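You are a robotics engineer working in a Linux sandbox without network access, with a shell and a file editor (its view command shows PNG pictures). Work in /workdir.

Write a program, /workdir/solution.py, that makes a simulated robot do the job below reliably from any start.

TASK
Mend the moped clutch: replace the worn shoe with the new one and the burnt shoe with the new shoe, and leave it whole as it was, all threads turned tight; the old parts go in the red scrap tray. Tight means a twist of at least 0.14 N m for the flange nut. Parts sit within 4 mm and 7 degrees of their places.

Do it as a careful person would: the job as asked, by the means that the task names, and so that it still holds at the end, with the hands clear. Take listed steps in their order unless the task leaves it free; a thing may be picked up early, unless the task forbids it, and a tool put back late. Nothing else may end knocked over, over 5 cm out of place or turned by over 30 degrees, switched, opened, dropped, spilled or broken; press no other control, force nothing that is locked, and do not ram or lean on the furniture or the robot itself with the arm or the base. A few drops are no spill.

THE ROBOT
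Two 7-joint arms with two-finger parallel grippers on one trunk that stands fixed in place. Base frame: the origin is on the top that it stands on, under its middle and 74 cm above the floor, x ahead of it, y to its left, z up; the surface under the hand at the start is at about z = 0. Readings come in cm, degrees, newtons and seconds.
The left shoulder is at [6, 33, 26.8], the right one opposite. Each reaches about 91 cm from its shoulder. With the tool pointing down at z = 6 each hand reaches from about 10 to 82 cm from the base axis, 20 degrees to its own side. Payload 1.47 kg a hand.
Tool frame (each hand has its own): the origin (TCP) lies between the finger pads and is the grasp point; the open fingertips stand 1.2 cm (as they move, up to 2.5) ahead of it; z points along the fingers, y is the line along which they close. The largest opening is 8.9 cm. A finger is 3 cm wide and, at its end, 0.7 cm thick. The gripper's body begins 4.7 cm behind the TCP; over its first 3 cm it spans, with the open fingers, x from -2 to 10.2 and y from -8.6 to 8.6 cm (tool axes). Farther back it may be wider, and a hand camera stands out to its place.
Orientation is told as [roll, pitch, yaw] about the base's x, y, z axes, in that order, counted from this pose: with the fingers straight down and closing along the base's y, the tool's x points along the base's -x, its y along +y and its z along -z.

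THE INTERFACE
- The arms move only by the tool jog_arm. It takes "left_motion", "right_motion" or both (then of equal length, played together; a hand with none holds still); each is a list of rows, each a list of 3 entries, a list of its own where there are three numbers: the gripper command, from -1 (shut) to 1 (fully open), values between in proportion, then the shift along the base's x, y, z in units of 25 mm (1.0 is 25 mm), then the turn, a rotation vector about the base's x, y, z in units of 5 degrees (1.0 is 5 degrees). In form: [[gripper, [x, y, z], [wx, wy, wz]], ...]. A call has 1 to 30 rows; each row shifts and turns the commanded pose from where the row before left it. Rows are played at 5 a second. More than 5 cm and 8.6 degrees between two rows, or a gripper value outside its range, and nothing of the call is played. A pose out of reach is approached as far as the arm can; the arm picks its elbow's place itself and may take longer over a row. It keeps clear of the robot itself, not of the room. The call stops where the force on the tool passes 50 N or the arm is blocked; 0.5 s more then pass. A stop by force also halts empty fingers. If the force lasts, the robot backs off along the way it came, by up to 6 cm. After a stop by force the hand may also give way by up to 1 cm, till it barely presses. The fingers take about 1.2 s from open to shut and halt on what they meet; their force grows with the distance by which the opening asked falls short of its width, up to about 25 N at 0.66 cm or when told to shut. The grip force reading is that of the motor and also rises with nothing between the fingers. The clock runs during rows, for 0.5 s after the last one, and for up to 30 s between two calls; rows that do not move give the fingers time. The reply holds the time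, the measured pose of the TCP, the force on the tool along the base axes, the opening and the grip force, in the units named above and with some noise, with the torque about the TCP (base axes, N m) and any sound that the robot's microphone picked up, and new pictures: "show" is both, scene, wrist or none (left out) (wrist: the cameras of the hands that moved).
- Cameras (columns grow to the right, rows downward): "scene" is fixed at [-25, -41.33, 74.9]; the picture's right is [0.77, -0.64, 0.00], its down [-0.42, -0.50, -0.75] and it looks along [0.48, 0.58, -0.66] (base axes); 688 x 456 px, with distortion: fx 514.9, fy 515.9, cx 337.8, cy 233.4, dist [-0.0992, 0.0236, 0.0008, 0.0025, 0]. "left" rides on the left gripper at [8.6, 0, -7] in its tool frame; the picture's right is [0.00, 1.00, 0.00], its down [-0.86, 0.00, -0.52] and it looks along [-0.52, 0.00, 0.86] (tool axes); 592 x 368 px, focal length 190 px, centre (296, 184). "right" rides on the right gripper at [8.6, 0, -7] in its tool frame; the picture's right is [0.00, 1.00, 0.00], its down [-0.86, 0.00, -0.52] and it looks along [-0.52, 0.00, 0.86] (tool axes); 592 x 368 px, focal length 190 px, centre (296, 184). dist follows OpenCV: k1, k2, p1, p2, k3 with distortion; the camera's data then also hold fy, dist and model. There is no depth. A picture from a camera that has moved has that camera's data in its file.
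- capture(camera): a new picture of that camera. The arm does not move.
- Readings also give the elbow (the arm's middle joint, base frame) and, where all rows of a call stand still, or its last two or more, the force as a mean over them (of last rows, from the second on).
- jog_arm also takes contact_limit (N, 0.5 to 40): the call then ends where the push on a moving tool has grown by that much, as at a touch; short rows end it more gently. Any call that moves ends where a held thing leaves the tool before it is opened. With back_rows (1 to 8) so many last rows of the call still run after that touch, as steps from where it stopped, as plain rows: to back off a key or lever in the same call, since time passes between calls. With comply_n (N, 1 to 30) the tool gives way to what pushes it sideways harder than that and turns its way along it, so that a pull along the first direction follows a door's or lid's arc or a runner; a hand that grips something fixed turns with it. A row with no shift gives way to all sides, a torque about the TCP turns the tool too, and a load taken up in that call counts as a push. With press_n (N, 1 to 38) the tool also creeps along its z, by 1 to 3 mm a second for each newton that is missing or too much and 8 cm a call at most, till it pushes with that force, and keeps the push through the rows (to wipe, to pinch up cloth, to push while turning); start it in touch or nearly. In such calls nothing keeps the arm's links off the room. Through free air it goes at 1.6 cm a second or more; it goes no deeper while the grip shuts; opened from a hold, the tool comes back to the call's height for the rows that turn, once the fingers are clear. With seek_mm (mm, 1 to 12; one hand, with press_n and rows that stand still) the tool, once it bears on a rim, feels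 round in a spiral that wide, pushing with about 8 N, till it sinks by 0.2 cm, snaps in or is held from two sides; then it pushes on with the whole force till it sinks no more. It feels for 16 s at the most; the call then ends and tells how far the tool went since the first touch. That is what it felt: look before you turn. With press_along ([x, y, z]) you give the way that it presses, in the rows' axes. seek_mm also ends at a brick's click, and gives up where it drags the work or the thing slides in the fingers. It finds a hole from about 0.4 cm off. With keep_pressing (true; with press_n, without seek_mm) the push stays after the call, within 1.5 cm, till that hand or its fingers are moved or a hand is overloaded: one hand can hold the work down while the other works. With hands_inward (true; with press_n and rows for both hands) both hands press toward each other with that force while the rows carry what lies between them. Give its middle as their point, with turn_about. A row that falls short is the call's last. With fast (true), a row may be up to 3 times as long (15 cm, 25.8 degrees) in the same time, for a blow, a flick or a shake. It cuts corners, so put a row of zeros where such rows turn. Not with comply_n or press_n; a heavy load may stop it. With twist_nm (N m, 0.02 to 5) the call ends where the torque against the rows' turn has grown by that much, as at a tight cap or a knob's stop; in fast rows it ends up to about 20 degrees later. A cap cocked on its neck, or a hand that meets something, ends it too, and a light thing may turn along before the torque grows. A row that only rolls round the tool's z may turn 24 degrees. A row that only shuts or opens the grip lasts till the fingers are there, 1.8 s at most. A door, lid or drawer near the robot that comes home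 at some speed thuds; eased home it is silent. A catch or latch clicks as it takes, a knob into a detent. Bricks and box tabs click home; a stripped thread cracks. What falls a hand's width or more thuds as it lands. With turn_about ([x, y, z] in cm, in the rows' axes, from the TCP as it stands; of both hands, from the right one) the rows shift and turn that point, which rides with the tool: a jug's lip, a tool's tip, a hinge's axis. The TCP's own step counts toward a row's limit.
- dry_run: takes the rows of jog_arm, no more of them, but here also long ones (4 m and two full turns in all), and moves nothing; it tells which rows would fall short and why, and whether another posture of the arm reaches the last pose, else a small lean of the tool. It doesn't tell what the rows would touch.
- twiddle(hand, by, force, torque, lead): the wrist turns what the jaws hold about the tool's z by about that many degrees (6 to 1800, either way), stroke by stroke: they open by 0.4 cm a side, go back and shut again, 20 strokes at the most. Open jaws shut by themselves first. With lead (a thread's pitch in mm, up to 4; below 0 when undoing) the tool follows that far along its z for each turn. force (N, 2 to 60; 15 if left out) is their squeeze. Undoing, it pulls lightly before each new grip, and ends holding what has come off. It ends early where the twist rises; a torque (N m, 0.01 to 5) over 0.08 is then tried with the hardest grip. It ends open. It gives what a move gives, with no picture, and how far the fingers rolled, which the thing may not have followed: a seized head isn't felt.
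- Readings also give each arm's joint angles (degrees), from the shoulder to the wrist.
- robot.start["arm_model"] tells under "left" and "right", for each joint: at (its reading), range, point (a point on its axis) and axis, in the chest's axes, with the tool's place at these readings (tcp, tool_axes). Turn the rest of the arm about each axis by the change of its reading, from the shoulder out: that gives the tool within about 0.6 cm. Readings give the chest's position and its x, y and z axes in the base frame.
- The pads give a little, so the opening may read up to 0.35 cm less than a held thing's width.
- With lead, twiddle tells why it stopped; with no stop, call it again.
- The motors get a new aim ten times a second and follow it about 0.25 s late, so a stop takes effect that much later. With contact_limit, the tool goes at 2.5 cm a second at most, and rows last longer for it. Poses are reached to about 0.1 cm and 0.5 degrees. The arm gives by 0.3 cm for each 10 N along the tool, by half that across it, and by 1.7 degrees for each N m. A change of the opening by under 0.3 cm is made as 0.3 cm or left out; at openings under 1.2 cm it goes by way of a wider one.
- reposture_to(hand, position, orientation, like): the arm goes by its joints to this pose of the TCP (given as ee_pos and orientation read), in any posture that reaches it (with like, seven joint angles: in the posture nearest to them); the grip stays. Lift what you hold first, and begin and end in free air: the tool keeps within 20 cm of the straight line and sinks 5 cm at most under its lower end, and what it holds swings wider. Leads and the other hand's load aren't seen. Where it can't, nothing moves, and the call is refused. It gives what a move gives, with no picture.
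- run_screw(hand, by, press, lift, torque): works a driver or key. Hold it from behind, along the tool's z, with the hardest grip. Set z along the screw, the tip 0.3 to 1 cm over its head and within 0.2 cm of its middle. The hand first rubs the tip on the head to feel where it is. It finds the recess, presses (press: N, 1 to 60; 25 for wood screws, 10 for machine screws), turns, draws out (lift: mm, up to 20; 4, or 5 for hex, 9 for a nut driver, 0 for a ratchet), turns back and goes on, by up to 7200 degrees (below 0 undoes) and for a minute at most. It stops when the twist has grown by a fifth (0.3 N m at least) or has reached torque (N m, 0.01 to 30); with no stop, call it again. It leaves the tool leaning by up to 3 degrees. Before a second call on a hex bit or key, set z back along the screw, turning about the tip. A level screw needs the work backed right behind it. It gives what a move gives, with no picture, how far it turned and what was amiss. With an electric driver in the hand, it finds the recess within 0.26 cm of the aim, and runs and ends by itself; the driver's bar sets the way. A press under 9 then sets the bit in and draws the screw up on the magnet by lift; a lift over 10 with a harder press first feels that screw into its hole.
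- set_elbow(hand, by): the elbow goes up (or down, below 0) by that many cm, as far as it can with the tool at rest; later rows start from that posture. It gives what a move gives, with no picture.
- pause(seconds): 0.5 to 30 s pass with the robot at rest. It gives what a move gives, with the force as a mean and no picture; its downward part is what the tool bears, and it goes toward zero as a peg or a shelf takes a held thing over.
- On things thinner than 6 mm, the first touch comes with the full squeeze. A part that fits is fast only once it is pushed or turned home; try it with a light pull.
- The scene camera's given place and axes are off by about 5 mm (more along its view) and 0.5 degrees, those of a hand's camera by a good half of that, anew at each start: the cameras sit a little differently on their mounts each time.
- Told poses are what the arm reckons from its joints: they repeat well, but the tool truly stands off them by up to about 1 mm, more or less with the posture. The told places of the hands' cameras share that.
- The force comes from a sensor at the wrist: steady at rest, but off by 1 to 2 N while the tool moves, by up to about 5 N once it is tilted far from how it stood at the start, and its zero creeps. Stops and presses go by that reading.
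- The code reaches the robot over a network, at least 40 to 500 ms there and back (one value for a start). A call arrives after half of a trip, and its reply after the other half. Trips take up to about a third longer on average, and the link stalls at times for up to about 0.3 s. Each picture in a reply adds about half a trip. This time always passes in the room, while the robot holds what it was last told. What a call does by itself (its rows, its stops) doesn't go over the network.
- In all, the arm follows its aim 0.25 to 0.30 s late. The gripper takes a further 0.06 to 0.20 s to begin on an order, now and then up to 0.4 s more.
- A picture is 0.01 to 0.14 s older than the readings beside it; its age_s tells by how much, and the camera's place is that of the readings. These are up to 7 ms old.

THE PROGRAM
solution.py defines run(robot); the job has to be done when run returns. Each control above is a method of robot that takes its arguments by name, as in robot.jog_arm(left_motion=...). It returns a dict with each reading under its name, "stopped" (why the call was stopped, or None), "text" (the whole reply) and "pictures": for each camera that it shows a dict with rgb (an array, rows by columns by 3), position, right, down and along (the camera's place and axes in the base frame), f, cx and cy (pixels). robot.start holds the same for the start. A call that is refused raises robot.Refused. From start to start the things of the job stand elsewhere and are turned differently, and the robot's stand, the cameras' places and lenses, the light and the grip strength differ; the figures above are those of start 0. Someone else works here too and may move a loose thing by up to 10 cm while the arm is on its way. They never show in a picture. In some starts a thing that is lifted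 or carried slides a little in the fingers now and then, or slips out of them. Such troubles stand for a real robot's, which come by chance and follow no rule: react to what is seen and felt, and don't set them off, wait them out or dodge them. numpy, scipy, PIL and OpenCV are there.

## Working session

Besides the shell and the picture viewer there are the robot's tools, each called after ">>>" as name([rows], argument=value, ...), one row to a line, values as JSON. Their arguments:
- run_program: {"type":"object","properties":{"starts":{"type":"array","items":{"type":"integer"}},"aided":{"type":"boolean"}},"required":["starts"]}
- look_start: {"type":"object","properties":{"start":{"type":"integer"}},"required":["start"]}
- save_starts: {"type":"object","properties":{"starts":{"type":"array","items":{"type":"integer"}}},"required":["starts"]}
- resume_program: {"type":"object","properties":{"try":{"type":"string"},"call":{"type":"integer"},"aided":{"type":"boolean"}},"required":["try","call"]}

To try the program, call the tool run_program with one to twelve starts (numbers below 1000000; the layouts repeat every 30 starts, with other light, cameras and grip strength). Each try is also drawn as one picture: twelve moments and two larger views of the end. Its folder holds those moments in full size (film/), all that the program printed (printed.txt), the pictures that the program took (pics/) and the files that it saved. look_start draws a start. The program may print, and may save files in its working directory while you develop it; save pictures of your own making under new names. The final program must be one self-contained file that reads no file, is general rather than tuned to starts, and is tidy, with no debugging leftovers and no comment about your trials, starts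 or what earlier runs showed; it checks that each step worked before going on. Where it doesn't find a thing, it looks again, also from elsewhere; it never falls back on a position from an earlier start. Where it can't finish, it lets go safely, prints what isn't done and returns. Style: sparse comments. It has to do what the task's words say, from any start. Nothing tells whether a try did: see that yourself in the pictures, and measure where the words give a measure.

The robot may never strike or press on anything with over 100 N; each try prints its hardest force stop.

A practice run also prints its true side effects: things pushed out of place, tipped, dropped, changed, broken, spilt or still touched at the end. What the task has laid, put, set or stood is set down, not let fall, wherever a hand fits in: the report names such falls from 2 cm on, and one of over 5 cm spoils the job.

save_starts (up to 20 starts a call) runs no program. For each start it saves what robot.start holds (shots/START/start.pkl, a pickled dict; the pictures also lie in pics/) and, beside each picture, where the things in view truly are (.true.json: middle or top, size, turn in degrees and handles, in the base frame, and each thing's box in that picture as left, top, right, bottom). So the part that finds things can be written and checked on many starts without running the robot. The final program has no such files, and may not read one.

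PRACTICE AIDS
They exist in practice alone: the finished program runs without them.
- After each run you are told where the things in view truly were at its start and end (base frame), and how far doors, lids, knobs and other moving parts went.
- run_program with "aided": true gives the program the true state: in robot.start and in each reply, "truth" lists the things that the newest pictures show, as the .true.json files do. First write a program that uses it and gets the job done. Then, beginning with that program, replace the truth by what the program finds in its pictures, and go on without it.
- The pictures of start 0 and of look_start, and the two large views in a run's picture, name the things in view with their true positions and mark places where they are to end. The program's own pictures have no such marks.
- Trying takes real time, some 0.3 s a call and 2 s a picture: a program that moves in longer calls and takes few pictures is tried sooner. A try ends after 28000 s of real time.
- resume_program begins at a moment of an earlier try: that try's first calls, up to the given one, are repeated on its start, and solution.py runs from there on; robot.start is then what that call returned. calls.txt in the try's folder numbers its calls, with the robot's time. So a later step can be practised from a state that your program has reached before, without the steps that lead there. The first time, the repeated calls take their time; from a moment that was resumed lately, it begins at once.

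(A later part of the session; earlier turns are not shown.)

```bash
cd /workdir && cat src/b_vision.py
```

```text
# ---------------------------------------------------------------- pictures

TINTS = {'yellow': (.5, .5, -1), 'orange': (1, -1, 0), 'blue': (-.8, -.2, 1), 'red': (1, -.5, -.5),
         'light': (.33, .33, .33), 'any': (0, 0, 0)}


def between(value, low, high, soft=.04):
    return np.clip(np.minimum(value - low, high - value) / (2 * soft) + .5, 0, 1)


class View:
    """A picture of the hand camera. mount is the error of the camera's told pose."""

    def __init__(self, picture, mount, hand, width):
        self.rgb = picture['rgb'].astype(np.float32)
        self.light = 255 * (self.rgb / 255) ** 1.6
        told = pose(*picture['position'])
        told[:3, :3] = np.transpose([picture['right'], picture['down'], picture['along']])
        self.camera = told @ mount
        self.focal = picture['f']
        self.centre = np.array([picture['cx'], picture['cy']]) - .5
        self.size = np.array(self.rgb.shape[1::-1])
        self.fingers = self.cover([apply(hand, finger_points(width, side)) for side in (1, -1)], 2)
        self.fingers[int(.88 * self.size[1]):] = True
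        self.colours = self.classify()

    def classify(self):
        red, green, blue = cv2.split(np.log(cv2.GaussianBlur(self.rgb, (0, 0), .6) + 4))
        r, b = red - green, blue - green
        greenish = (between(r, -.5, -.12) * between(b, -.4, .08) > .5) & ~self.fingers
        bright = green - np.median(green[greenish] if greenish.any() else green)
        if greenish.mean() > .05:  # the mat serves as a colour reference
            r, b = r - np.median(r[greenish]) - .25, b - np.median(b[greenish]) - .14
        colours = {'mat': between(r, -.5, -.13) * between(b, -.4, .04),
                   'yellow': between(r, -.1, .5) * between(b, -9, -.7),
                   'orange': between(r, .2, .85) * between(b, -9, -.15),
                   'red': between(r, .7, 9) * between(b, -.5, .4),
                   'blue': between(r, -9, -.15) * between(b, .2, 9),
                   'brass': between(r, -.05, .4) * between(b, -9, -.14),
                   'grey': between(r, -.13, .15) * between(b, -.2, .2)}
        colours['light'] = colours['grey'] * between(bright, .4, 9, .15)
        return {name: (image * ~self.fingers).astype(np.float32) for name, image in colours.items()}

    def project(self, points):
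        local = (points - self.camera[:3, 3]) @ self.camera[:3, :3]
        return self.focal * local[..., :2] / np.maximum(local[..., 2:], .5) + self.centre

    def cover(self, solids, grow=1):
        """Mask of the pixels that convex point sets hide."""
        mask = np.zeros(self.rgb.shape[:2], np.uint8)
        for points in solids:
            cv2.fillConvexPoly(mask, cv2.convexHull(np.round(self.project(points)).astype(np.int32)), 1)
        return cv2.dilate(mask, np.ones((2 * grow + 1,) * 2, np.uint8)) > 0

    def sample(self, image, points):
        """An image's values at a two-dimensional array of points, 0 outside."""
        pixels = self.project(points).astype(np.float32)
        return cv2.remap(image, pixels[..., 0], pixels[..., 1], cv2.INTER_LINEAR)

    def match(self, edges, T, hidden, reach):
        """For each visible model point: the point, the picture's edge near it, its normal, and if there is one."""
        eye = apply(inv(T), self.camera[:3, 3])
        local, tangent, outward = edges[:, :3], edges[:, 3:6], edges[:, 6:9]
        pixels = self.project(apply(T, local))
        facing = ((eye - local) * outward).sum(1) / norm(eye - local, axis=1)
        seen = ((pixels > 3) & (pixels < self.size - 4)).all(1) & ((edges[:, 12] == 0) | (facing * edges[:, 12] > .03))
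        column, row = np.round(pixels[seen]).astype(int).T
        seen[seen] = ~hidden[row, column]
        local, pixels, tint = local[seen], pixels[seen], edges[seen, 9:12]
        if not seen.any():
            return local, pixels, pixels, seen[seen]
        along = self.project(apply(T, local + .01 * tangent[seen])) - pixels
        normal = along[:, ::-1] * [1, -1] / norm(along, axis=1)[:, None]
        normal *= np.sign(((self.project(apply(T, local + .01 * outward[seen])) - pixels) * normal).sum(1))[:, None]
        offsets = np.arange(-reach - 1, reach + 1.1, .5)
        grid = (pixels[:, None] + normal[:, None] * offsets[:, None]).astype(np.float32)
        profile = cv2.remap(self.light, grid[..., 0], grid[..., 1], cv2.INTER_CUBIC, borderMode=cv2.BORDER_REPLICATE)
        fall = profile[:, :-2] - profile[:, 2:]
        fall = np.where(tint.any(1)[:, None], (fall * tint[:, None]).sum(2), norm(fall, axis=2) / 1.7)
        before, peak, after = fall[:, :-2], fall[:, 1:-1], fall[:, 2:]
        strong = (peak >= before) & (peak >= after) & (peak > .8 + .03 * profile[:, 2:-2].mean(2))
        merit = np.where(strong, peak, 0) * np.exp(-.5 * (offsets[2:-2] / reach) ** 2)
        best = np.arange(len(local)), merit.argmax(1)
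        curve = np.minimum(before[best] - 2 * peak[best] + after[best], -1e-6)
        offset = offsets[2:-2][best[1]] + .25 * np.clip((before[best] - after[best]) / curve, -2, 2)
        return local, pixels + normal * offset[:, None], normal, merit[best] > 0


class Fit:
    """Fits the edges of a rigid group, given as (shape, offset) members, to pictures.

    spread is the leeway of the pose along and about its own axes; solids hide the edges that lie below their tops.
    """

    def __init__(self, members, views, start, spread, solids=(), reaches=(6, 4, 2.5, 1.5), mount_spread=(0,) * 6):
        spread = np.r_[spread, mount_spread, .25]
        free = np.flatnonzero(spread)
        state = np.zeros(13)
        pairs = [(view, shape, offset,
                  view.fingers | view.cover([s for s in solids if s[:, 2].max() > (start @ offset)[2, 3] + shape.top]))
                 for view in views for shape, offset in members]

        def placed(x):
            """Each member's pose as the camera would see it without the mount error x."""
            T, undo = start @ nudge(x[:6]), inv(nudge(x[6:12]))
            return [view.camera @ undo @ inv(view.camera) @ T @ offset for view, _, offset, _ in pairs]

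        def residuals(x):
            return np.concatenate([((pair[0].project(apply(T, local)) - edge) * normal).sum(1) + x[12]
                                   for pair, T, (local, edge, normal, _) in zip(pairs, placed(x), matches)])

        for reach in reaches:
            matches = [view.match(shape.edges(apply(inv(T), view.camera[:3, 3])), T, hidden, reach)
                       for (view, shape, _, hidden), T in zip(pairs, placed(state))]
            found = np.concatenate([match[3] for match in matches])
            for _ in range(3):
                error = residuals(state)
                J = np.transpose([(residuals(state + 1e-3 * np.eye(13)[k]) - error) / 1e-3 for k in free])
                weight = found / (1 + (error / (.3 * reach)) ** 2) ** 2 / (.25 * reach) ** 2
                normal_matrix = J.T @ (J * weight[:, None]) + np.diag(spread[free] ** -2)
                state[free] -= np.linalg.solve(normal_matrix, J.T @ (weight * error) + state[free] / spread[free] ** 2)
        self.pose, self.mount = start @ nudge(state[:6]), nudge(state[6:12])
        self.count = int((found & (abs(residuals(state)) < .8)).sum())
        self.share = self.count / max(len(found), 1)
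        self.good = self.share > members[0][0].share and self.count >= members[0][0].count


def spot(shape, view, area, height=0., cell=.3):
    """Poses within area (x0, x1, y0, y1) at which the picture has a shape's colours, as (score, pose), best first."""
    half = int(max(abs(points[:, :2]).max() for points, _, _ in shape.colours) / cell * 1.42) + 1
    xs, ys = (np.arange(low - half * cell, high + (half + 1) * cell, cell) for low, high in (area[:2], area[2:]))
    grid = np.stack(np.meshgrid(xs, ys, [height], indexing='ij'), -1)[:, :, 0]
    layers = [view.sample(view.colours[colour], grid + [0, 0, points[0, 2]]) for points, colour, _ in shape.colours]
    yaws = np.arange(0, shape.period, shape.yaw_step)
    scores = np.zeros((len(yaws), len(xs), len(ys)), np.float32)
    for score, yaw in zip(scores, yaws):
        for layer, (points, _, weight) in zip(layers, shape.colours):
            kernel = np.zeros((2 * half + 1,) * 2, np.float32)
            cells = np.round(apply(pose(yaw=yaw), points)[:, :2] / cell).astype(int) + half
            np.add.at(kernel, tuple(cells.T), weight / len(points))
            score += cv2.filter2D(layer, -1, kernel, borderType=cv2.BORDER_CONSTANT)
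    scores, grid = scores[:, half:-half, half:-half], grid[half:-half, half:-half]
    best, found = scores.max(0), []
    while len(found) < 4 and best.max() > shape.score:
        i, j = np.unravel_index(best.argmax(), best.shape)
        found.append((float(best[i, j]), pose(*grid[i, j], yaws[scores[:, i, j].argmax()])))
        best[norm(grid - grid[i, j], axis=2) < shape.spacing] = 0
    return found


# ---------------------------------------------------------------- shapes

def edge(points, tangent, outward, tint, facing=0):
    """Edge points; the tint falls in the outward direction. facing 1 or -1: only seen from outside or inside."""
    n = len(points)
    return np.c_[points, np.broadcast_to(tangent, (n, 3)), np.broadcast_to(outward, (n, 3)),
                 np.tile([*TINTS[tint], facing], (n, 1))]


def arc(radius, first, last, z, n, tint, sign=1, facing=0, centre=(0, 0, 0)):
    angles = first + (last - first) * (np.arange(n) + .5) / n
    return edge(polar(radius, angles, z) + centre, polar(1, angles + 90), polar(sign, angles), tint, facing * sign)


def outline(corners, z, n, tint, sign=1, facing=0, closed=True):
    corners = np.c_[np.array(corners)[:, :2], np.full(len(corners), z)]
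    sides = list(zip(corners, np.roll(corners, -1, 0)))[:None if closed else -1]
    return np.vstack([edge(a + np.outer((np.arange(n) + 1) / (n + 1), b - a), (b - a) / norm(b - a),
                           sign * np.cross(b - a, [0, 0, 1]) / norm(b - a), tint, facing * sign) for a, b in sides])


def oblong(x, y, z=0.):
    return np.array([(x, -y, z), (x, y, z), (-x, y, z), (-x, -y, z)], float)


def ring(radius, z=0., n=24, centre=(0, 0, 0)):
    return polar(radius, np.arange(n) * 360 / n, z) + centre


def border(corners, n=8):
    return np.vstack([np.linspace(a, b, n, endpoint=False) for a, b in zip(corners, np.roll(corners, -1, 0))])


def prism(corners, bottom, top):
    return np.vstack([corners * [1, 1, 0] + [0, 0, z] for z in (bottom, top)])


class Shape:
    """A kind of thing: its edges, its colours as (points, colour, weight), and convex solids that enclose it."""
    period, yaw_step, spacing, score = 360, 6, 5., .6
    share, count = .5, 30
    lines, covers = None, []

    @property
    def top(self):
        """Solids that rise above this height can hide the edges."""
        return max(self.lines[:, 2].max() + .6, 1.3)

    @property
    def underside(self):
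        """Points spread over the bottom of each solid."""
        bottoms = [solid[:len(solid) // 2] for solid in self.solids]
        return np.vstack([b.mean(0) + k * (b - b.mean(0)) for b in bottoms for k in (1, .66, .33)])

    def edges(self, eye):
        return self.lines


class Plate(Shape):
    period = 180
    bolts = oblong(4.1, 5.9)
    lines = np.vstack([outline(oblong(5.18, 7.), .77, 30, 'yellow', facing=-1),
                       outline(oblong(5.18, 7.), 0, 30, 'yellow', facing=1)]
                      + [outline(ring(.56, n=6, centre=bolt), z, 3, 'yellow', -1, facing)
                         for bolt in bolts for z, facing in ((1.22, -1), (.77, 1))])
    colours = [(border(oblong(4.7, 6.6, .8))[abs(border(oblong(4.7, 6.6))[:, 1]) > 4], 'yellow', .7),
               (border(oblong(6.6, 8.2)), 'mat', .5), (ring(3., .8), 'mat', -.5)]
    solids = [prism(oblong(5.2, 7), 0, 1.3), prism(ring(4.75), 2.8, 3.5), prism(ring(.85), 3.5, 6.6),
              prism(ring(.6), 6.6, 9.9)]
    covers = [prism(ring(5.7), 3.5, 7)]
    score, share = .55, .65


class Tray(Shape):
    period, spacing = 180, 10.
    lines = outline(oblong(9.4, 7.4), 2.5, 26, 'red', facing=-1)
    colours = [(np.vstack([border(oblong(9.2, 7.2, 2.)), border(oblong(8.4, 6.4, 2.))]), 'red', .6),
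               (border(oblong(11., 9., 2.)), 'mat', .4), (border(oblong(10.3, 8.3, 2.)), 'red', -.4)]
    solids = [prism(oblong(9.6, 7.6), 0, .4)] + [prism(oblong(*half) + side * np.array(middle), 0, 2.5)
                                                 for half, middle in (((.3, 7.6), (9.3, 0, 0)), ((9.6, .3), (0, 7.3, 0)))
                                                 for side in (1, -1)]
    share = .7


PIVOT = np.array([3.7, 0, 0])
POSTS = polar(3.7, np.array([37.5, 132.5]))


def shoe_edges(tint):
    return np.vstack([arc(2.51, 3, 150, 1.83, 40, tint, -1), arc(4.89, 2, 21, 1.83, 6, tint),
                      arc(1.18, 180, 360, 1.83, 20, tint, centre=PIVOT),
                      arc(.39, 0, 360, 1.83, 14, tint, -1, centre=PIVOT),
                      outline(polar(np.array([4.5, 2.5]), 152.6), 1.83, 10, tint, closed=False)])


class Shoe(Shape):
    lines = np.vstack([shoe_edges('light'), arc(4.46, 27, 146, 1.81, 40, 'light'), arc(5.17, 27, 146, 1.8, 40, 'orange'),
                       outline(polar(np.array([4.5, 5.2]), 23.6), 1.8, 3, 'orange', closed=False),
                       outline(polar(np.array([5.2, 4.5]), 148.7), 1.8, 3, 'orange', closed=False)])
    around = np.vstack([polar(6., np.arange(0, 160, 12)), polar(1.6, np.arange(30, 150, 20)),
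                        polar(3.7, np.array([-32, 166]))])
    colours = [(polar(4.83, np.arange(28, 146, 5), 1.8), 'orange', .4),
               (polar(np.array([[3.], [3.9]]), np.arange(-10, 150, 8), 1.8).reshape(-1, 3), 'light', .35),
               (around + [0, 0, 1.8], 'light', -.25), (around + [0, 0, 1.8], 'mat', .25)]
    solids = [prism(polar(np.array([[2.4], [5.2]]), np.linspace(a, a + 43, 4)).reshape(-1, 3), 0, 1.9)
              for a in (-19, 24, 67, 110)] + [prism(ring(.25, n=8, centre=post), 1.8, 2.8) for post in POSTS]
    middle = np.array([.2, 1.9, 0])
    share = .7
    width, opening, play = 3., 4.1, (.3, .15, .3, 1, 3, 3)
    grips = [tool(*polar(3.7, angle, 2.75), angle + side) @ pose(z=2) @ spin([0, lean, 0]) @ pose(z=-2)
             for lean in (0, 12, -12, 22, -22) for side in (90, -90) for angle in (85, 73, 97, 61, 109, 49, 121)]


class OldShoe(Shoe):
    lines = np.vstack([shoe_edges('any'), arc(4.92, 27, 146, 1.8, 40, 'any')])
    share = .6
    colours = [(Shoe.colours[1][0], 'grey', .65), (Shoe.around + [0, 0, 1.8], 'grey', -.35),
               (Shoe.around + [0, 0, 1.8], 'mat', .35)]


class Spring(Shape):
    period, spacing, count = 180, 2.5, 20
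    eyes = np.array([(2.5, 0, 0), (-2.5, 0, 0)])
    lines = np.vstack([np.vstack([arc(.54, first, first + 280, .16, 14, 'blue', centre=eye),
                                  arc(.31, 0, 360, .16, 12, 'blue', -1, centre=eye)])
                       for eye, first in zip(eyes, (-140, 40))])
    colours = [(np.array([(x, y, .55) for x in np.linspace(-1.2, 1.2, 9) for y in (-.25, 0, .25)]), 'blue', .6),
               (np.vstack([ring(.42, .15, 8, eye) for eye in eyes]), 'blue', .4),
               (border(oblong(3.6, 1.1, .5)), 'blue', -.8)]
    solids = [prism(oblong(3.05, .55), 0, 1.1)]
    middle = np.zeros(3)
    width, opening, play = 1.04, 1.8, (.2, .1, .15, 1, 2, 1.5)
    grips = [pose(yaw=yaw) @ tool(1.6, 0, 2.72, 0) for yaw in (0, 180)]

    def edges(self, eye):
        side = np.cross([1, 0, 0], eye - [0, 0, .56])
        side /= norm(side)
        axis = np.linspace([-1.1, 0, .56], [1.1, 0, .56], 10)
        return np.vstack([self.lines] + [edge(axis + .48 * s, [1, 0, 0], s, 'blue') for s in (side, -side)])


class Nut(Shape):
    period, yaw_step, spacing, count, score = 60, 15, 2.5, 14, .5
    lines = np.vstack([outline(ring(.99, n=6), 1.28, 4, 'yellow', facing=-1),
                       arc(.48, 0, 360, 1.28, 16, 'yellow', -1), arc(1.08, 0, 360, .1, 30, 'yellow', facing=1)])
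    colours = [(ring(.72, 1.28, 12), 'brass', .65), (ring(2.1, .6), 'mat', .35), (ring(2.1, .6), 'brass', -.6)]
    solids = [prism(ring(1.08), 0, 1.3)]
    middle = np.zeros(3)
    width, opening, play = 1.68, 3.2, (.15, .1, .1, .3, 1, 1)
    grips = [tool(0, 0, 2.8, yaw) for yaw in range(0, 360, 60)]


class Bell(Shape):
    period, spacing, count = 60, 8., 50
    holes = polar(3.6, np.arange(30, 360, 60))
    lines = np.vstack([arc(5.57, 0, 360, 3.36, 120, 'any', facing=-1), arc(5.65, 0, 360, 0, 80, 'any', facing=1)]
                      + [arc(.81, 0, 360, 3.38, 16, 'light', -1, centre=hole) for hole in holes])
    colours = [(np.vstack([ring(5., 3.4), polar(3.6, np.arange(0, 360, 60), 3.4)]), 'light', .7),
               (holes + [0, 0, 3.4], 'light', -.3), (ring(6.8, 3.4), 'mat', .3), (ring(6.4, 3.4), 'light', -.4)]
    solids = [prism(ring(5.65), 0, 3.4), prism(ring(1.6), 3.4, 5.)]
    middle = np.zeros(3)
    width, opening, play = 3.1, 4.6, (.2, .15, .3, 1, 2, 3)
    grips = [tool(0, 0, 6.05, yaw) for yaw in range(0, 360, 30)]


PLATE, TRAY, SHOE, OLD_SHOE, SPRING, NUT, BELL = Plate(), Tray(), Shoe(), OldShoe(), Spring(), Nut(), Bell()
```

```bash
cd /workdir && cat src/c_bench.py src/d_worker.py
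```

```text
# ---------------------------------------------------------------- the bench

class Part:
    """A thing and where it is: on the bench, or riding on a holder (the clutch, the tray or the arm)."""

    def __init__(self, name, shape, offset, holder=None):
        self.name, self.shape, self.offset, self.holder = name, shape, offset, holder
        self.seat, self.grip = offset, None

    @property
    def pose(self):
        return self.holder.pose @ self.offset if self.holder else self.offset

    @property
    def solids(self):
        T = self.pose
        return [apply(T, solid) for solid in self.shape.solids]

    def place(self, T, holder=None):
        self.offset, self.holder = inv(holder.pose) @ T if holder else T, holder


ROBOT = [prism(ring(5.6), 0, 5), prism(oblong(10, 2.8) - [3, 0, 0], 0, 10.5), prism(ring(3, centre=(-2, -2, 0)), 0, 40),
         *[prism(ring(radius, centre=(6, y, 0)), 0, top) for y in (33, -33) for radius, top in ((6.6, 2), (5, 40))]]


class Floor:
    """Heights over the bench. What is neither bare mat nor a known solid counts as a steep hill."""
    cell, corner, cells = .5, np.array([-25., -60., 0]), (220, 270)
    margins = [0, .5, 1, 1.5, 2, 3, 4]

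    def __init__(self, views, solids):
        grid = np.dstack([*np.indices(self.cells) * self.cell, np.zeros(self.cells)]) + self.corner
        bare = np.max([view.sample(view.colours['mat'], grid) for view in views], 0) > .5
        known = cv2.dilate(self.stamped(np.zeros(self.cells, np.float32), solids), self.disc(2)) > 0
        unknown = cv2.morphologyEx((~bare & ~known).astype(np.uint8), cv2.MORPH_OPEN, self.disc(1))
        self.hills = 3 * self.cell * cv2.distanceTransform(unknown, cv2.DIST_L2, 5)
        self.update(solids)

    def disc(self, radius):
        return cv2.getStructuringElement(cv2.MORPH_ELLIPSE, (2 * round(radius / self.cell) + 1,) * 2)

    def index(self, points):
        cells = np.round((points - self.corner)[:, :2] / self.cell).astype(np.int32)
        return np.clip(cells, 0, np.array(self.cells, np.int32) - 1)

    def stamped(self, heights, solids):
        for solid in solids + ROBOT:
            layer = np.zeros_like(heights)
            cv2.fillConvexPoly(layer, cv2.convexHull(self.index(solid)[:, ::-1].copy()), float(solid[:, 2].max()))
            heights = np.maximum(heights, layer)
        return heights

    def update(self, solids):
        heights = self.stamped(self.hills, solids)
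        self.layers = np.array([cv2.dilate(heights, self.disc(margin)) for margin in self.margins])

    def under(self, points):
        """The greatest height within each margin of each point."""
        rows, columns = self.index(points).T
        return self.layers[:, rows, columns]

    def room(self, points):
        """How far points stay sideways from anything higher, up to 4 cm; -1 if they meet something."""
        clear = (self.under(points) < points[:, 2] + .3).all(1)
        return self.margins[clear.sum() - 1] if clear[0] else -1

    def over(self, path, points, lowest):
        """The path, raised so that points of the tool frame pass over everything and stay above lowest."""
        need = []
        for T in path:
            moved = apply(T, points)
            ground = np.maximum(self.under(moved)[3] + 1.2, lowest)
            need.append(T[2, 3] + max(0, (ground - moved[:, 2]).max()))
        rows = np.arange(len(path))
        z = (need - 1.5 * np.maximum(abs(rows - rows[:, None]) - 1, 0)).max(1)
        z = np.minimum(np.maximum.accumulate(z), np.maximum.accumulate(z[::-1])[::-1])
        return [at_height(T, height) for T, height in zip(path, z)]


# ---------------------------------------------------------------- handling

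EYE = np.eye(4)
BENCH = (-8, 56, -40, 50)
LOOKOUTS = [tool(26, 18, 30, 0, 31), tool(24, -6, 30, 0, 31), tool(36, -10, 29, 180), tool(36, 12, 29, 180),
            tool(33, 34, 29, 180)]


class Worker:
    """Looks for parts and moves them with the left arm."""

    def __init__(self, robot):
        self.robot = robot
        self.arm = Arm(robot, 'left')
        self.mount = EYE
        self.parts = []
        self.floor = self.plate = None

    def solids(self, but=()):
        return [solid for part in self.parts if part not in but and part.holder not in but for solid in part.solids]

    def look(self):
        return View(self.robot.capture(camera='left')['pictures']['left'], self.mount, self.arm.pose, self.arm.width)

    # ---- getting about

    def routes(self, goal):
        """The direct way to goal, and ways on which the wrist does all its turning at one place."""
        arm, start = self.arm, self.arm.aim
        step = 2.5 if arm.holds else 4
        yield [start] + arm.sweep(start, goal, step)
        for via in (start, goal, self.plate.pose, pose(26, 14), pose(32, 28)):
            bearing = arm.chain.bearing(via)[1]
            before, after = (tool(*via[:2, 3], max(start[2, 3], goal[2, 3]), yaw_of(T) + bearing - arm.chain.bearing(T)[1])
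                             for T in (start, goal))
            yield [start] + arm.sweep(start, before, step) + arm.sweep(before, after) + arm.sweep(after, goal, step)

    def travel(self, goal, end=None):
        """Goes to goal over everything in the way, unless goal, or end after it, is out of reach."""
        arm = self.arm
        self.floor.update(self.solids(but=[arm]))
        load = [apply(part.offset, part.shape.underside) for part in self.parts if part.holder is arm]
        points = np.vstack([hand_points(arm.width), hand_points(max(arm.opening, 1))] + load)
        paths = [self.floor.over(route, points, 3.3 if load else 5.5) for route in self.routes(goal)]
        for path in sorted(paths, key=lambda path: max(T[2, 3] for T in path) + .15 * len(path))[:3]:
            if max(T[2, 3] for T in path) > max(30, goal[2, 3], arm.z) + 1:
                break
            path = line(arm.aim, path[0]) + path + [path[-1]] + line(path[-1], goal)
            if arm.reaches(path + ([] if end is None else line(goal, end))):
                arm.follow(path)
                return True
        return False

    def must_travel(self, goal):
        if not self.travel(goal):
            raise Mishap('there is no way to a place that the hand has to get to')

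    def turn_forearm(self, flip):
        """With the forearm turned over, the hand reaches things close to the shoulder."""
        if flip != self.arm.flip:
            high, turned = (tool(26, 16, 32, -40 if state else 140) for state in (self.arm.flip, flip))
            if not self.travel(high):
                self.arm.go(at_height(self.arm.aim, 28))
            self.arm.reposture(turned, flip)

    def overviews(self):
        """Pictures of the whole bench from above."""
        arm = self.arm
        arm.opening = OPEN
        arm.go(at_height(arm.aim, max(arm.z, 30)))
        arm.reposture(LOOKOUTS[0])
        for lookout in LOOKOUTS:
            arm.follow(arm.sweep(arm.aim, lookout, 4.5))
            yield self.look()

    # ---- finding things

    def sightings(self, shape, views, area=BENCH, height=0., cell=.3):
        """Distinct poses at which the views show a shape, the surest first."""
        found = []
        for view in views:
            for score, T in spot(shape, view, area, height, cell):
                hiding = [apply(T, solid) for solid in shape.solids + shape.covers]
                fit = Fit([(shape, EYE)], [view], T, (.5, .5, 0, 0, 0, 6), hiding, (4, 3, 2, 1.5))
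                if fit.good:
                    found.append((score * fit.share ** 2, fit.pose))
        ranked = [T for _, T in sorted(found, key=lambda sighting: -sighting[0])]
        return [T for k, T in enumerate(ranked) if all(apart(T, other) > shape.spacing / 2 for other in ranked[:k])]

    def refit(self, part, view, spread, reaches=(6, 4, 2.5, 1.5)):
        """Corrects the pose of a part that is about where it is thought to be."""
        fit = Fit([(part.shape, EYE)], [view], part.pose, spread, self.solids(), reaches)
        note('refit', part.name, fit, part.pose)
        if fit.good:
            part.place(fit.pose, part.holder)
        return fit.good

    def sight_clutch(self):
        """Takes a picture and sets the clutch where it is for the arm's present posture."""
        view = self.look()
        self.refit(self.plate, view, (.1, .1, .07, 0, 0, .1))
        return view

    def sight_held(self, part, view):
        centre = self.arm.pose @ pose(z=1.7)
        offset = inv(centre) @ part.pose
        fit = Fit([(part.shape, offset)], [view], centre, part.shape.play, part.solids, (10, 7, 4, 2.5, 1.5))
        note('held', part.name, fit, centre)
        if fit.good:
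            part.place(fit.pose @ offset, self.arm)
        return fit.good

    def recognise(self, part, view, reach):
        """Looks in one picture for a loose part within reach of where it was."""
        shape, was = part.shape, part.pose
        if self.refit(part, view, (.4, .4, .03, 0, 0, 4)):
            return True
        x, y = was[:2, 3]
        twins = [other.pose for other in self.parts if other.shape is shape and other is not part]
        area = (max(x - reach, BENCH[0]), min(x + reach, BENCH[1]), max(y - reach, BENCH[2]), min(y + reach, BENCH[3]))
        for T in self.sightings(shape, [view], area):
            if all(apart(T, twin) > shape.spacing / 2 for twin in twins):
                part.place(pose(*T[:3, 3], yaw_of(was) + wrap(yaw_of(T) - yaw_of(was), shape.period)))
                return True
        return False

    def search(self, part):
        for view in self.overviews():
            if self.recognise(part, view, 99):
                return
        raise Mishap(f'the {part.name} is not to be seen')

    # ---- picking up and putting down

    def approach(self, part, grips, rise):
        """Brings the hand to rise above the best of the grips that can be had, and returns that grip."""
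        arm, options = self.arm, []
        self.floor.update(self.solids(but=[part, part.holder or part]))
        for rank, grip in enumerate(grips):
            T = part.pose @ grip
            room = self.floor.room(apply(T, hand_points(part.shape.opening)))
            for flip in (0, 1, -1) if room > 0 else ():
                slack = arm.chain.slack(T, flip)
                if slack > 0:
                    cost = 40 * abs(flip) + 20 * (grip is not part.grip) + .2 * rank + 12 / room + 60 / (slack + 3)
                    options.append((cost, flip, grip))
        for _, flip, grip in sorted(options, key=lambda option: option[0])[:24]:
            self.turn_forearm(flip)
            arm.opening = part.shape.opening
            if self.travel(raised(part.pose @ grip, rise), part.pose @ grip):
                return grip
        raise Mishap(f'the {part.name} is out of reach')

    def grasp(self, part, grip):
        """Goes down over the part and shuts the fingers; backs off if it is not between them."""
        arm, shape, hover = self.arm, part.shape, self.arm.aim
        goal = part.pose @ grip
        arm.follow(line(arm.aim, at_height(goal, arm.z)) + line(at_height(goal, arm.z), raised(goal, 3.2), .5), contact_limit=5)
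        arm.settle(raised(goal, 3.2), .07)
        arm.lower(goal, 4, .35)
        offset = inv(arm.pose) @ part.pose
        if arm.z < goal[2, 3] + .4 and abs(arm.grip(0) - shape.width) < .5:
            arm.holds = arm.width
            part.holder, part.offset = arm, offset
            note('gripped', part.name, arm.width, arm.z - goal[2, 3], arm.reading('wrist_force'))
            return True
        note('missed', part.name, arm.width, arm.z - goal[2, 3])
        arm.grip(shape.opening)
        arm.go(at_height(arm.aim, hover[2, 3]))
        return False

    def pick(self, part):
        """Picks a loose part up, if possible with its own grip, and returns the grip."""
        for _ in range(7):
            grip = self.approach(part, part.shape.grips, 6.5)
            was = part.pose
            if not self.recognise(part, self.look(), 13):
                self.search(part)
            elif norm(apply(was, grip[:3, 3]) - apply(part.pose, grip[:3, 3])) < 1.2 and \
                    abs(wrap(yaw_of(part.pose) - yaw_of(was))) < 10 and self.grasp(part, grip):
                return grip
        raise Mishap(f'the {part.name} could not be picked up')

    def take(self, part):
        """Ends with a loose part held by its own grip, setting it down at a handier place on the way if need be."""
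        for _ in range(4):
            if self.pick(part) is part.grip and not self.arm.flip:
                return
            self.park(part)
        raise Mishap(f'the {part.name} could not be gripped the right way')

    def release(self, part, T, holder=None):
        self.arm.grip(part.shape.opening)
        part.place(T, holder)
        self.arm.follow(line(self.arm.aim, raised(self.arm.aim, 3), .6))

    def set_down(self, part, place, holder=None):
        """Lowers the held part till it stands; False if it meets something too early."""
        arm, hover = self.arm, self.arm.aim
        goal = place @ inv(part.offset)
        if arm.follow(line(arm.aim, raised(goal, 1.2), .4), contact_limit=4):
            arm.go(hover)
            return False
        arm.lower(raised(goal, -.8), 2.5, .18)
        self.release(part, at_height(level(part.pose), place[2, 3]), holder)
        return True

    def carry(self, part, places):
        """Carries the held part over the first of the places that is in reach, and returns that place."""
        arm = self.arm
        within = (T for T in places if arm.chain.slack(T @ inv(part.offset), arm.flip) > 5)
        for place in itertools.islice(within, 12):
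            goal = place @ inv(part.offset)
            if self.travel(raised(goal, 3.5), goal):
                return place
        raise Mishap(f'there is no place for the {part.name}')

    def park(self, part):
        """Sets the held part down on free mat, where its own grip can be had."""
        arm, shape, taken = self.arm, part.shape, []
        hand = hand_points(shape.opening)
        points = np.vstack([shape.underside, apply(inv(part.offset), hand), apply(part.grip, hand)])
        for _ in range(4):
            self.floor.update(self.solids(but=[arm]) + taken)
            ranked = []
            for x, y in itertools.product(range(10, 52, 2), range(-36, 44, 2)):
                if 25 < arm.chain.bearing(pose(x, y))[0] < 62 and self.floor.room(np.array([[x, y, 0.]])) == 4:
                    for turn in range(-180, 180, 30):
                        T = pose(x, y, 0, yaw_of(part.pose) + turn)
                        room = self.floor.room(apply(T, points))
                        if room > 0:
                            ranked.append((30 / room + .3 * apart(T, self.plate.pose) + abs(turn) / 90, T))
            ranked = (T for _, T in sorted(ranked, key=lambda option: option[0]))
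            place = self.carry(part, (T for T in ranked if arm.chain.slack(T @ part.grip) > 12))
            if self.set_down(part, place):
                return
            taken += [apply(place, prism(ring(6), 0, 3))]
        raise Mishap(f'the {part.name} could not be set down')

    def insert(self, part, seat, rise, force):
        """Lowers the held part from rise above its seat on the clutch till it is home."""
        arm = self.arm
        self.must_travel(raised(self.plate.pose @ seat @ inv(part.offset), rise + .7))
        for miss in [np.zeros(3)] * 2 + list(ring(.12, n=4)) + list(ring(.22, n=6)):
            self.sight_held(part, self.sight_clutch())
            goal = pose(*miss) @ self.plate.pose @ seat @ inv(part.offset)
            arm.settle(raised(goal, rise))
            note('insert', part.name, fmt(goal), fmt(arm.pose))
            touched = arm.lower(raised(goal, -.25), force, .15 if rise < 3 else .25)
            note('   down', touched, arm.z - goal[2, 3], fmt(arm.pose), arm.reading('wrist_force'), arm.reading('moment'))
            if arm.z < goal[2, 3] + .25:
                return
            arm.follow(line(arm.aim, raised(goal, rise + .3), .5))
        raise Mishap(f'the {part.name} does not go into its place')
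```

```bash
cd /workdir && cat src/e_repair.py src/dev.py
```

```text
# ---------------------------------------------------------------- the repair

BELL_SEAT, NUT_SEAT = pose(z=3.56), pose(z=8.6)
SHOE_SEATS = [pose(z=3.5, yaw=yaw) for yaw in (-90, 90)]
SPRING_SEATS = [pose(yaw=yaw) @ pose(y=2.728, z=5.34) for yaw in (-5, 175)]
SWING = 45.
PITCH = 1.25


def swung(angle):
    """A shoe's move as it swings out about its pin."""
    return pose(*PIVOT, -angle) @ pose(*-PIVOT)


class Repair(Worker):
    def add(self, name, shape, offset, holder=None):
        self.parts.append(Part(name, shape, offset, holder))
        return self.parts[-1]

    def survey(self):
        right = Arm(self.robot, 'right')
        right.go(at_height(right.aim, 36))
        right.reposture(tool(38, -38, 36, 180))
        views = list(self.overviews())
        plates, trays, shoes = (self.sightings(shape, views, cell=.4) for shape in (PLATE, TRAY, SHOE))
        if not (plates and trays and len(shoes) > 1):
            raise Mishap('the clutch, the tray and two new shoes are not all to be seen')
        self.plate = self.add('clutch', PLATE, pose(*plates[0][:3, 3], wrap(yaw_of(plates[0]), 180)))
        self.tray = self.add('scrap tray', TRAY, trays[0])
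        self.new = [self.add('new shoe', SHOE, T) for T in shoes[:2]]
        self.old = [self.add('old shoe', OLD_SHOE, seat, self.plate) for seat in SHOE_SEATS]
        self.springs = [self.add('spring', SPRING, seat, self.plate) for seat in SPRING_SEATS]
        self.bell = self.add('bell', BELL, BELL_SEAT, self.plate)
        self.nut = self.add('nut', NUT, NUT_SEAT, self.plate)
        self.floor = Floor(views, self.solids())

    def calibrate(self):
        """Finds how the hand camera sits on its mount from four sides of the clutch."""
        bearing = self.arm.chain.bearing(self.plate.pose)[1]
        views = [self.look() for turn in (315, 225, 135, 45)
                 if self.travel(tool(*self.plate.pose[:2, 3], 17, bearing + turn))]
        members = [(PLATE, EYE), (BELL, BELL_SEAT), (NUT, NUT_SEAT)]
        fit = views and Fit(members, views, self.plate.pose, (1, 1, 0, 0, 0, 3), self.solids(),
                            (10, 8, 6, 4, 2.5, 1.5, 1.5), (.3,) * 6)
        if len(views) < 3 or not fit.good:
            raise Mishap('the clutch does not look as it should')
        note('calibrated', len(views), fit, self.plate.pose, fit.mount[:3, 3], difference(EYE, fit.mount)[1])
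        self.mount = fit.mount
        self.plate.place(fit.pose)

    def reach_for(self, part, grips, rise):
        """Hovers over a part on the clutch and takes a close look."""
        part.grip = self.approach(part, grips, rise)
        self.refit(part, self.sight_clutch(), (.1, .1, .03, 0, 0, 2), (3, 2, 1.5))

    def draw(self, part, rise):
        """Lifts the held part straight off the clutch."""
        if self.arm.follow(line(self.arm.aim, raised(self.arm.aim, rise), .35), contact_limit=20):
            raise Mishap(f'the {part.name} is stuck')

    def lift_off(self, part, grips, rise):
        for _ in range(3):
            self.reach_for(part, grips, 6)
            if self.grasp(part, part.grip):
                return self.draw(part, rise)
        raise Mishap(f'the {part.name} could not be gripped')

    def undo_nut(self):
        arm, nut = self.arm, self.nut
        self.reach_for(nut, NUT.grips, 3.5)
        arm.settle(raised(nut.pose @ nut.grip, 2))
        arm.lower(nut.pose @ nut.grip)
        for _ in range(6):
            stopped = arm.call('twiddle', hand=arm.hand, by=-1800, force=30, lead=-PITCH)
            note('twiddle', stopped, fmt(arm.pose), arm.width)
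            if stopped and 'come off' in stopped:
                break
        else:
            raise Mishap('the nut does not come off')
        arm.opening, arm.holds = 0, arm.width
        nut.holder, nut.offset = arm, inv(nut.grip)
        self.draw(nut, 1.5)
        self.park(nut)

    def remove_bell(self):
        self.lift_off(self.bell, BELL.grips, 7.5)
        self.park(self.bell)

    def remove_springs(self):
        for spring in self.springs:
            self.lift_off(spring, SPRING.grips, 2)
            self.park(spring)

    def tell_shoes_apart(self):
        """Puts the worn shoe first: the burnt one is the darker."""
        self.must_travel(tool(*self.plate.pose[:2, 3], 17, self.arm.chain.bearing(self.plate.pose)[1] + 180))
        view = self.sight_clutch()
        faces = {shoe: apply(shoe.pose, SHOE.colours[1][0])[None] for shoe in self.old}
        self.old.sort(key=lambda shoe: -np.median(view.sample(view.light, faces[shoe])))
        note('shades', [np.median(view.sample(view.light, faces[shoe])) for shoe in self.old], fmt(self.old[0].pose))
        self.old[0].name, self.old[1].name = 'worn shoe', 'burnt shoe'

    def swing(self, shoe, end):
        """Swings a shoe about its pin to an angle, lifting it a little by its free post."""
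        arm = self.arm

        def pinch(angle, side, lift=0.):
            return self.plate.pose @ shoe.seat @ swung(angle) @ tool(*POSTS[1, :2], 4.55 + lift, side)

        def angle():
            return wrap(yaw_of(shoe.seat) - yaw_of(shoe.offset))

        sides = sorted((156.25, -23.75), key=lambda side: -min(arm.chain.slack(pinch(a, side)) for a in (0, SWING)))
        for _ in range(3):
            arm.opening = 2.
            side = next((side for side in sides if self.travel(pinch(angle(), side, 4.5), pinch(end, side))), None)
            if side is None:
                raise Mishap(f'the {shoe.name} is out of reach')
            self.refit(shoe, self.sight_clutch(), (.1, .1, .1, 2, 2, 3))
            start = angle()
            arm.settle(pinch(start, side, 1.4), .08)
            arm.lower(pinch(start, side))
            done = .25 < arm.grip(0) < .7
            if done:
                path = [pinch(a, side, .3) for a in np.linspace(start, end, 2 + int(abs(end - start) / 3.5))]
                done = not arm.follow(line(arm.aim, path[0], .15) + path, contact_limit=12)
                if done:
                    arm.settle(pinch(end, side, .3))
                    arm.lower(pinch(end, side, .08), 5)
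                reached = end + wrap(yaw_of(pinch(end, side)) - yaw_of(arm.pose))
                shoe.offset = shoe.seat @ swung(reached)
            note('swung', done, start, arm.width, fmt(arm.pose), fmt(pinch(end, side)), arm.reading('wrist_force'))
            arm.grip(2.)
            arm.follow(line(arm.aim, raised(arm.aim, 2), .6))
            if done:
                return
        raise Mishap(f'the {shoe.name} does not swing on its pin')

    def scrap(self, shoe):
        """Lays the held shoe in the tray, as far back as it goes."""
        points = np.vstack([SHOE.underside, apply(inv(shoe.offset), hand_points(SHOE.opening))])
        for _ in range(5):
            self.floor.update(self.solids(but=[self.arm]))
            ranked = []
            for x, y, yaw in itertools.product(np.arange(-6, 6.1, .5), (-1, 0, 1), range(0, 360, 15)):
                T = self.tray.pose @ pose(x, y, .4, yaw) @ pose(*-SHOE.middle)
                room = self.floor.room(apply(T, points))
                if room > 0:
                    ranked.append((6 / min(room, 1) - apply(T, SHOE.underside)[:, 0].min(), T))
            place = self.carry(shoe, (T for _, T in sorted(ranked, key=lambda option: option[0])))
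            was = self.tray.pose
            view = self.look()
            self.sight_held(shoe, view)
            if not self.recognise(self.tray, view, 13):
                note('no tray')
            if apart(was, self.tray.pose) < 1.5 and self.set_down(shoe, self.tray.pose @ inv(was) @ place, self.tray):
                return
        raise Mishap(f'the {shoe.name} could not be laid in the tray')

    def remove_shoe(self, old):
        self.swing(old, SWING)
        self.lift_off(old, SHOE.grips[:3], 2.6)
        self.scrap(old)

    def fit_shoe(self, old, new):
        new.seat, new.grip = old.seat, old.grip
        self.take(new)
        self.insert(new, new.seat @ swung(SWING), 2.2, 4.5)
        self.release(new, new.pose, self.plate)
        self.swing(new, 0)

    def check_shoes(self):
        for turn in (225, 135):
            self.must_travel(tool(*self.plate.pose[:2, 3], 14, self.arm.chain.bearing(self.plate.pose)[1] + turn))
            view = self.sight_clutch()
            for shoe in self.new:
                self.refit(shoe, view, (.1, .1, .03, 0, 0, 2))
                note('shoe', fmt(inv(shoe.seat) @ shoe.offset))

    def fit_spring(self, spring):
        posts = np.vstack([apply(shoe.offset, POSTS) for shoe in self.new])
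        ends = np.array([posts[norm(posts[:, :2] - eye[:2], axis=1).argmin()] for eye in apply(spring.seat, SPRING.eyes)])
        span = ends[0] - ends[1]
        note('span', norm(span))
        seat = pose(*ends.mean(0)[:2], spring.seat[2, 3], np.degrees(np.arctan2(span[1], span[0])))
        self.take(spring)
        self.insert(spring, seat, 1.4, 2.5)
        self.release(spring, self.plate.pose @ seat, self.plate)
        self.refit(spring, self.sight_clutch(), (.1, .1, .2, 3, 3, 3))

    def fit_bell(self):
        self.take(self.bell)
        self.insert(self.bell, self.bell.seat, 6.8, 7)
        self.release(self.bell, self.bell.pose, self.plate)

    def fit_nut(self):
        arm, nut = self.arm, self.nut
        self.take(nut)
        self.insert(nut, raised(nut.seat, 1.1), .8, 3)
        for _ in range(6):
            stopped = arm.call('twiddle', hand=arm.hand, by=1800, force=30, lead=PITCH, torque=.22)
            note('twiddle', stopped, fmt(arm.pose), arm.width, arm.reply['text'])
            if stopped:
                break
        self.release(nut, self.plate.pose @ nut.seat, self.plate)

    def steps(self):
        return [('survey', self.survey), ('calibrate', self.calibrate), ('nut off', self.undo_nut),
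                ('bell off', self.remove_bell), ('springs off', self.remove_springs), ('apart', self.tell_shoes_apart),
                ('worn out', lambda: self.remove_shoe(self.old[0])),
                ('new 1', lambda: self.fit_shoe(self.old[0], self.new[0])),
                ('burnt out', lambda: self.remove_shoe(self.old[1])),
                ('new 2', lambda: self.fit_shoe(self.old[1], self.new[1])),
                ('check', self.check_shoes),
                ('spring 1', lambda: self.fit_spring(self.springs[0])),
                ('spring 2', lambda: self.fit_spring(self.springs[1])),
                ('bell on', self.fit_bell), ('nut on', self.fit_nut),
                ('clear', lambda: self.travel(LOOKOUTS[0]))]


import builtins, pickle, base64, traceback, time, zlib
LOG = open('log.txt', 'w')
CALLS = [0]
CLOCK = [0.]
TRUTH = {}
def fmt(T):
    lean = difference(level(T) @ (DOWN if T[2, 2] < 0 else np.eye(4)), T)[1]
    return '(%.2f %.2f %.2f y%.1f t%.1f,%.1f)' % (*T[:3, 3], yaw_of(T), lean[0], lean[1])
def note(*a):
    out, a = [], list(a)
    while a:
        x = a.pop(0)
        if isinstance(x, Fit):
            T = a.pop(0); s, r = difference(T, x.pose)
            if T[2, 2] < 0: s, r = T[:3, :3].T @ s, T[:3, :3].T @ r
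            x = '%s n%d %.2f d%s r%s' % ('ok' if x.good else 'BAD', x.count, x.share, s.round(2), r.round(1))
        elif isinstance(x, np.ndarray): x = x.round(2)
        elif isinstance(x, float): x = round(x, 2)
        elif isinstance(x, str): x = x.replace('\n', ' | ')
        out.append(x)
    builtins.print('[%d %.0f]' % (CALLS[0], CLOCK[0]), *out, file=LOG, flush=True)
class Spy:
    def __init__(self, robot): self.r = robot; self.start = robot.start; self.Refused = robot.Refused
    def __getattr__(self, name):
        def call(**k):
            CALLS[0] += 1
            reply = getattr(self.r, name)(**k)
            CLOCK[0] = reply.get('t', CLOCK[0])
            if name == 'capture' and k['camera'] == 'left':
                arm = JOB[0].arm
                pickle.dump((reply['pictures']['left'], arm.pose, arm.width, JOB[0].mount, [(p.name, type(p.shape).__name__, p.pose, getattr(p.holder, 'name', 'arm' if p.holder else None)) for p in JOB[0].parts], reply.get('truth')), open('c%03d.pkl' % CALLS[0], 'wb'))
            if name == 'dry_run' and 'fall short' in reply['text']: note('   short:', reply['text'][:160].replace('\n', ' '))
            if name == 'jog_arm' and reply['stopped'] and 'contact_limit' not in k: note('   STOP', reply['stopped'][:70], reply['left_ee_pos'], reply['left_width'])
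            if name != 'capture' and name != 'dry_run' and 'sound' in reply['text'].lower(): note('   SOUND', [l for l in reply['text'].split('\n') if 'sound' in l.lower()])
            return reply
        return call
JOB = [None]
SHAPES = dict(PLATE=PLATE, TRAY=TRAY, SHOE=SHOE, OLD_SHOE=OLD_SHOE, SPRING=SPRING, NUT=NUT, BELL=BELL)
def save(job, k):
    P = job.parts
    def ref(v):
        if isinstance(v, Part): return ('part', P.index(v))
        if isinstance(v, list) and v and isinstance(v[0], Part): return ('parts', [P.index(p) for p in v])
        return ('plain', v)
    d = dict(step=k, calls=CALLS[0], start={n: job.robot.start[n] for n in ('arm_model', 'chest position', 'chest axes')},
             arm={n: v for n, v in vars(job.arm).items() if n in ('aim', 'opening', 'flip', 'holds')},
             hills=job.floor.hills.astype(np.float16),
             parts=[(p.name, [n for n, s in SHAPES.items() if s is p.shape][0], p.offset, p.seat,
                     None if p.grip is None else [i for i, g in enumerate(p.shape.grips) if g is p.grip][0],
                     'arm' if p.holder is job.arm else P.index(p.holder) if p.holder else None) for p in P],
             rest={n: ref(v) for n, v in vars(job).items() if n not in ('robot', 'arm', 'parts', 'floor')})
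    open('state%02d.txt' % k, 'w').write('%d\n%s' % (CALLS[0], base64.b64encode(zlib.compress(pickle.dumps(d))).decode()))
def restore(robot, text):
    d = pickle.loads(zlib.decompress(base64.b64decode(text)))
    CALLS[0] = d['calls']
    robot.start = {**robot.pause(seconds=.5), **d['start']}
    job = Repair(robot); vars(job.arm).update(d['arm'])
    for name, shape, offset, seat, grip, _ in d['parts']:
        p = job.add(name, SHAPES[shape], offset); p.seat = seat; p.grip = None if grip is None else p.shape.grips[grip]
    for p, row in zip(job.parts, d['parts']): p.holder = job.arm if row[5] == 'arm' else None if row[5] is None else job.parts[row[5]]
    for n, (kind, v) in d['rest'].items(): setattr(job, n, job.parts[v] if kind == 'part' else [job.parts[i] for i in v] if kind == 'parts' else v)
    job.floor = Floor.__new__(Floor); job.floor.hills = d['hills'].astype(np.float32); job.floor.update(job.solids())
    return job, d['step'] + 1
def run(robot):
    robot = Spy(robot); t0 = time.time()
    job, first = restore(robot, STATE) if STATE else (Repair(robot), 0)
    JOB[0] = job
    try:
        for k, (name, step) in enumerate(job.steps()):
            if first <= k <= LAST:
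                note('=====', k, name, 'real %.0f' % (time.time() - t0))
                step(); save(job, k)
        note('END', 'real %.0f' % (time.time() - t0)); print('END')
    except Exception as e:
        note('FAILED', repr(e), [(f.name, f.lineno) for f in traceback.extract_tb(e.__traceback__)]); print('FAILED', repr(e))
```

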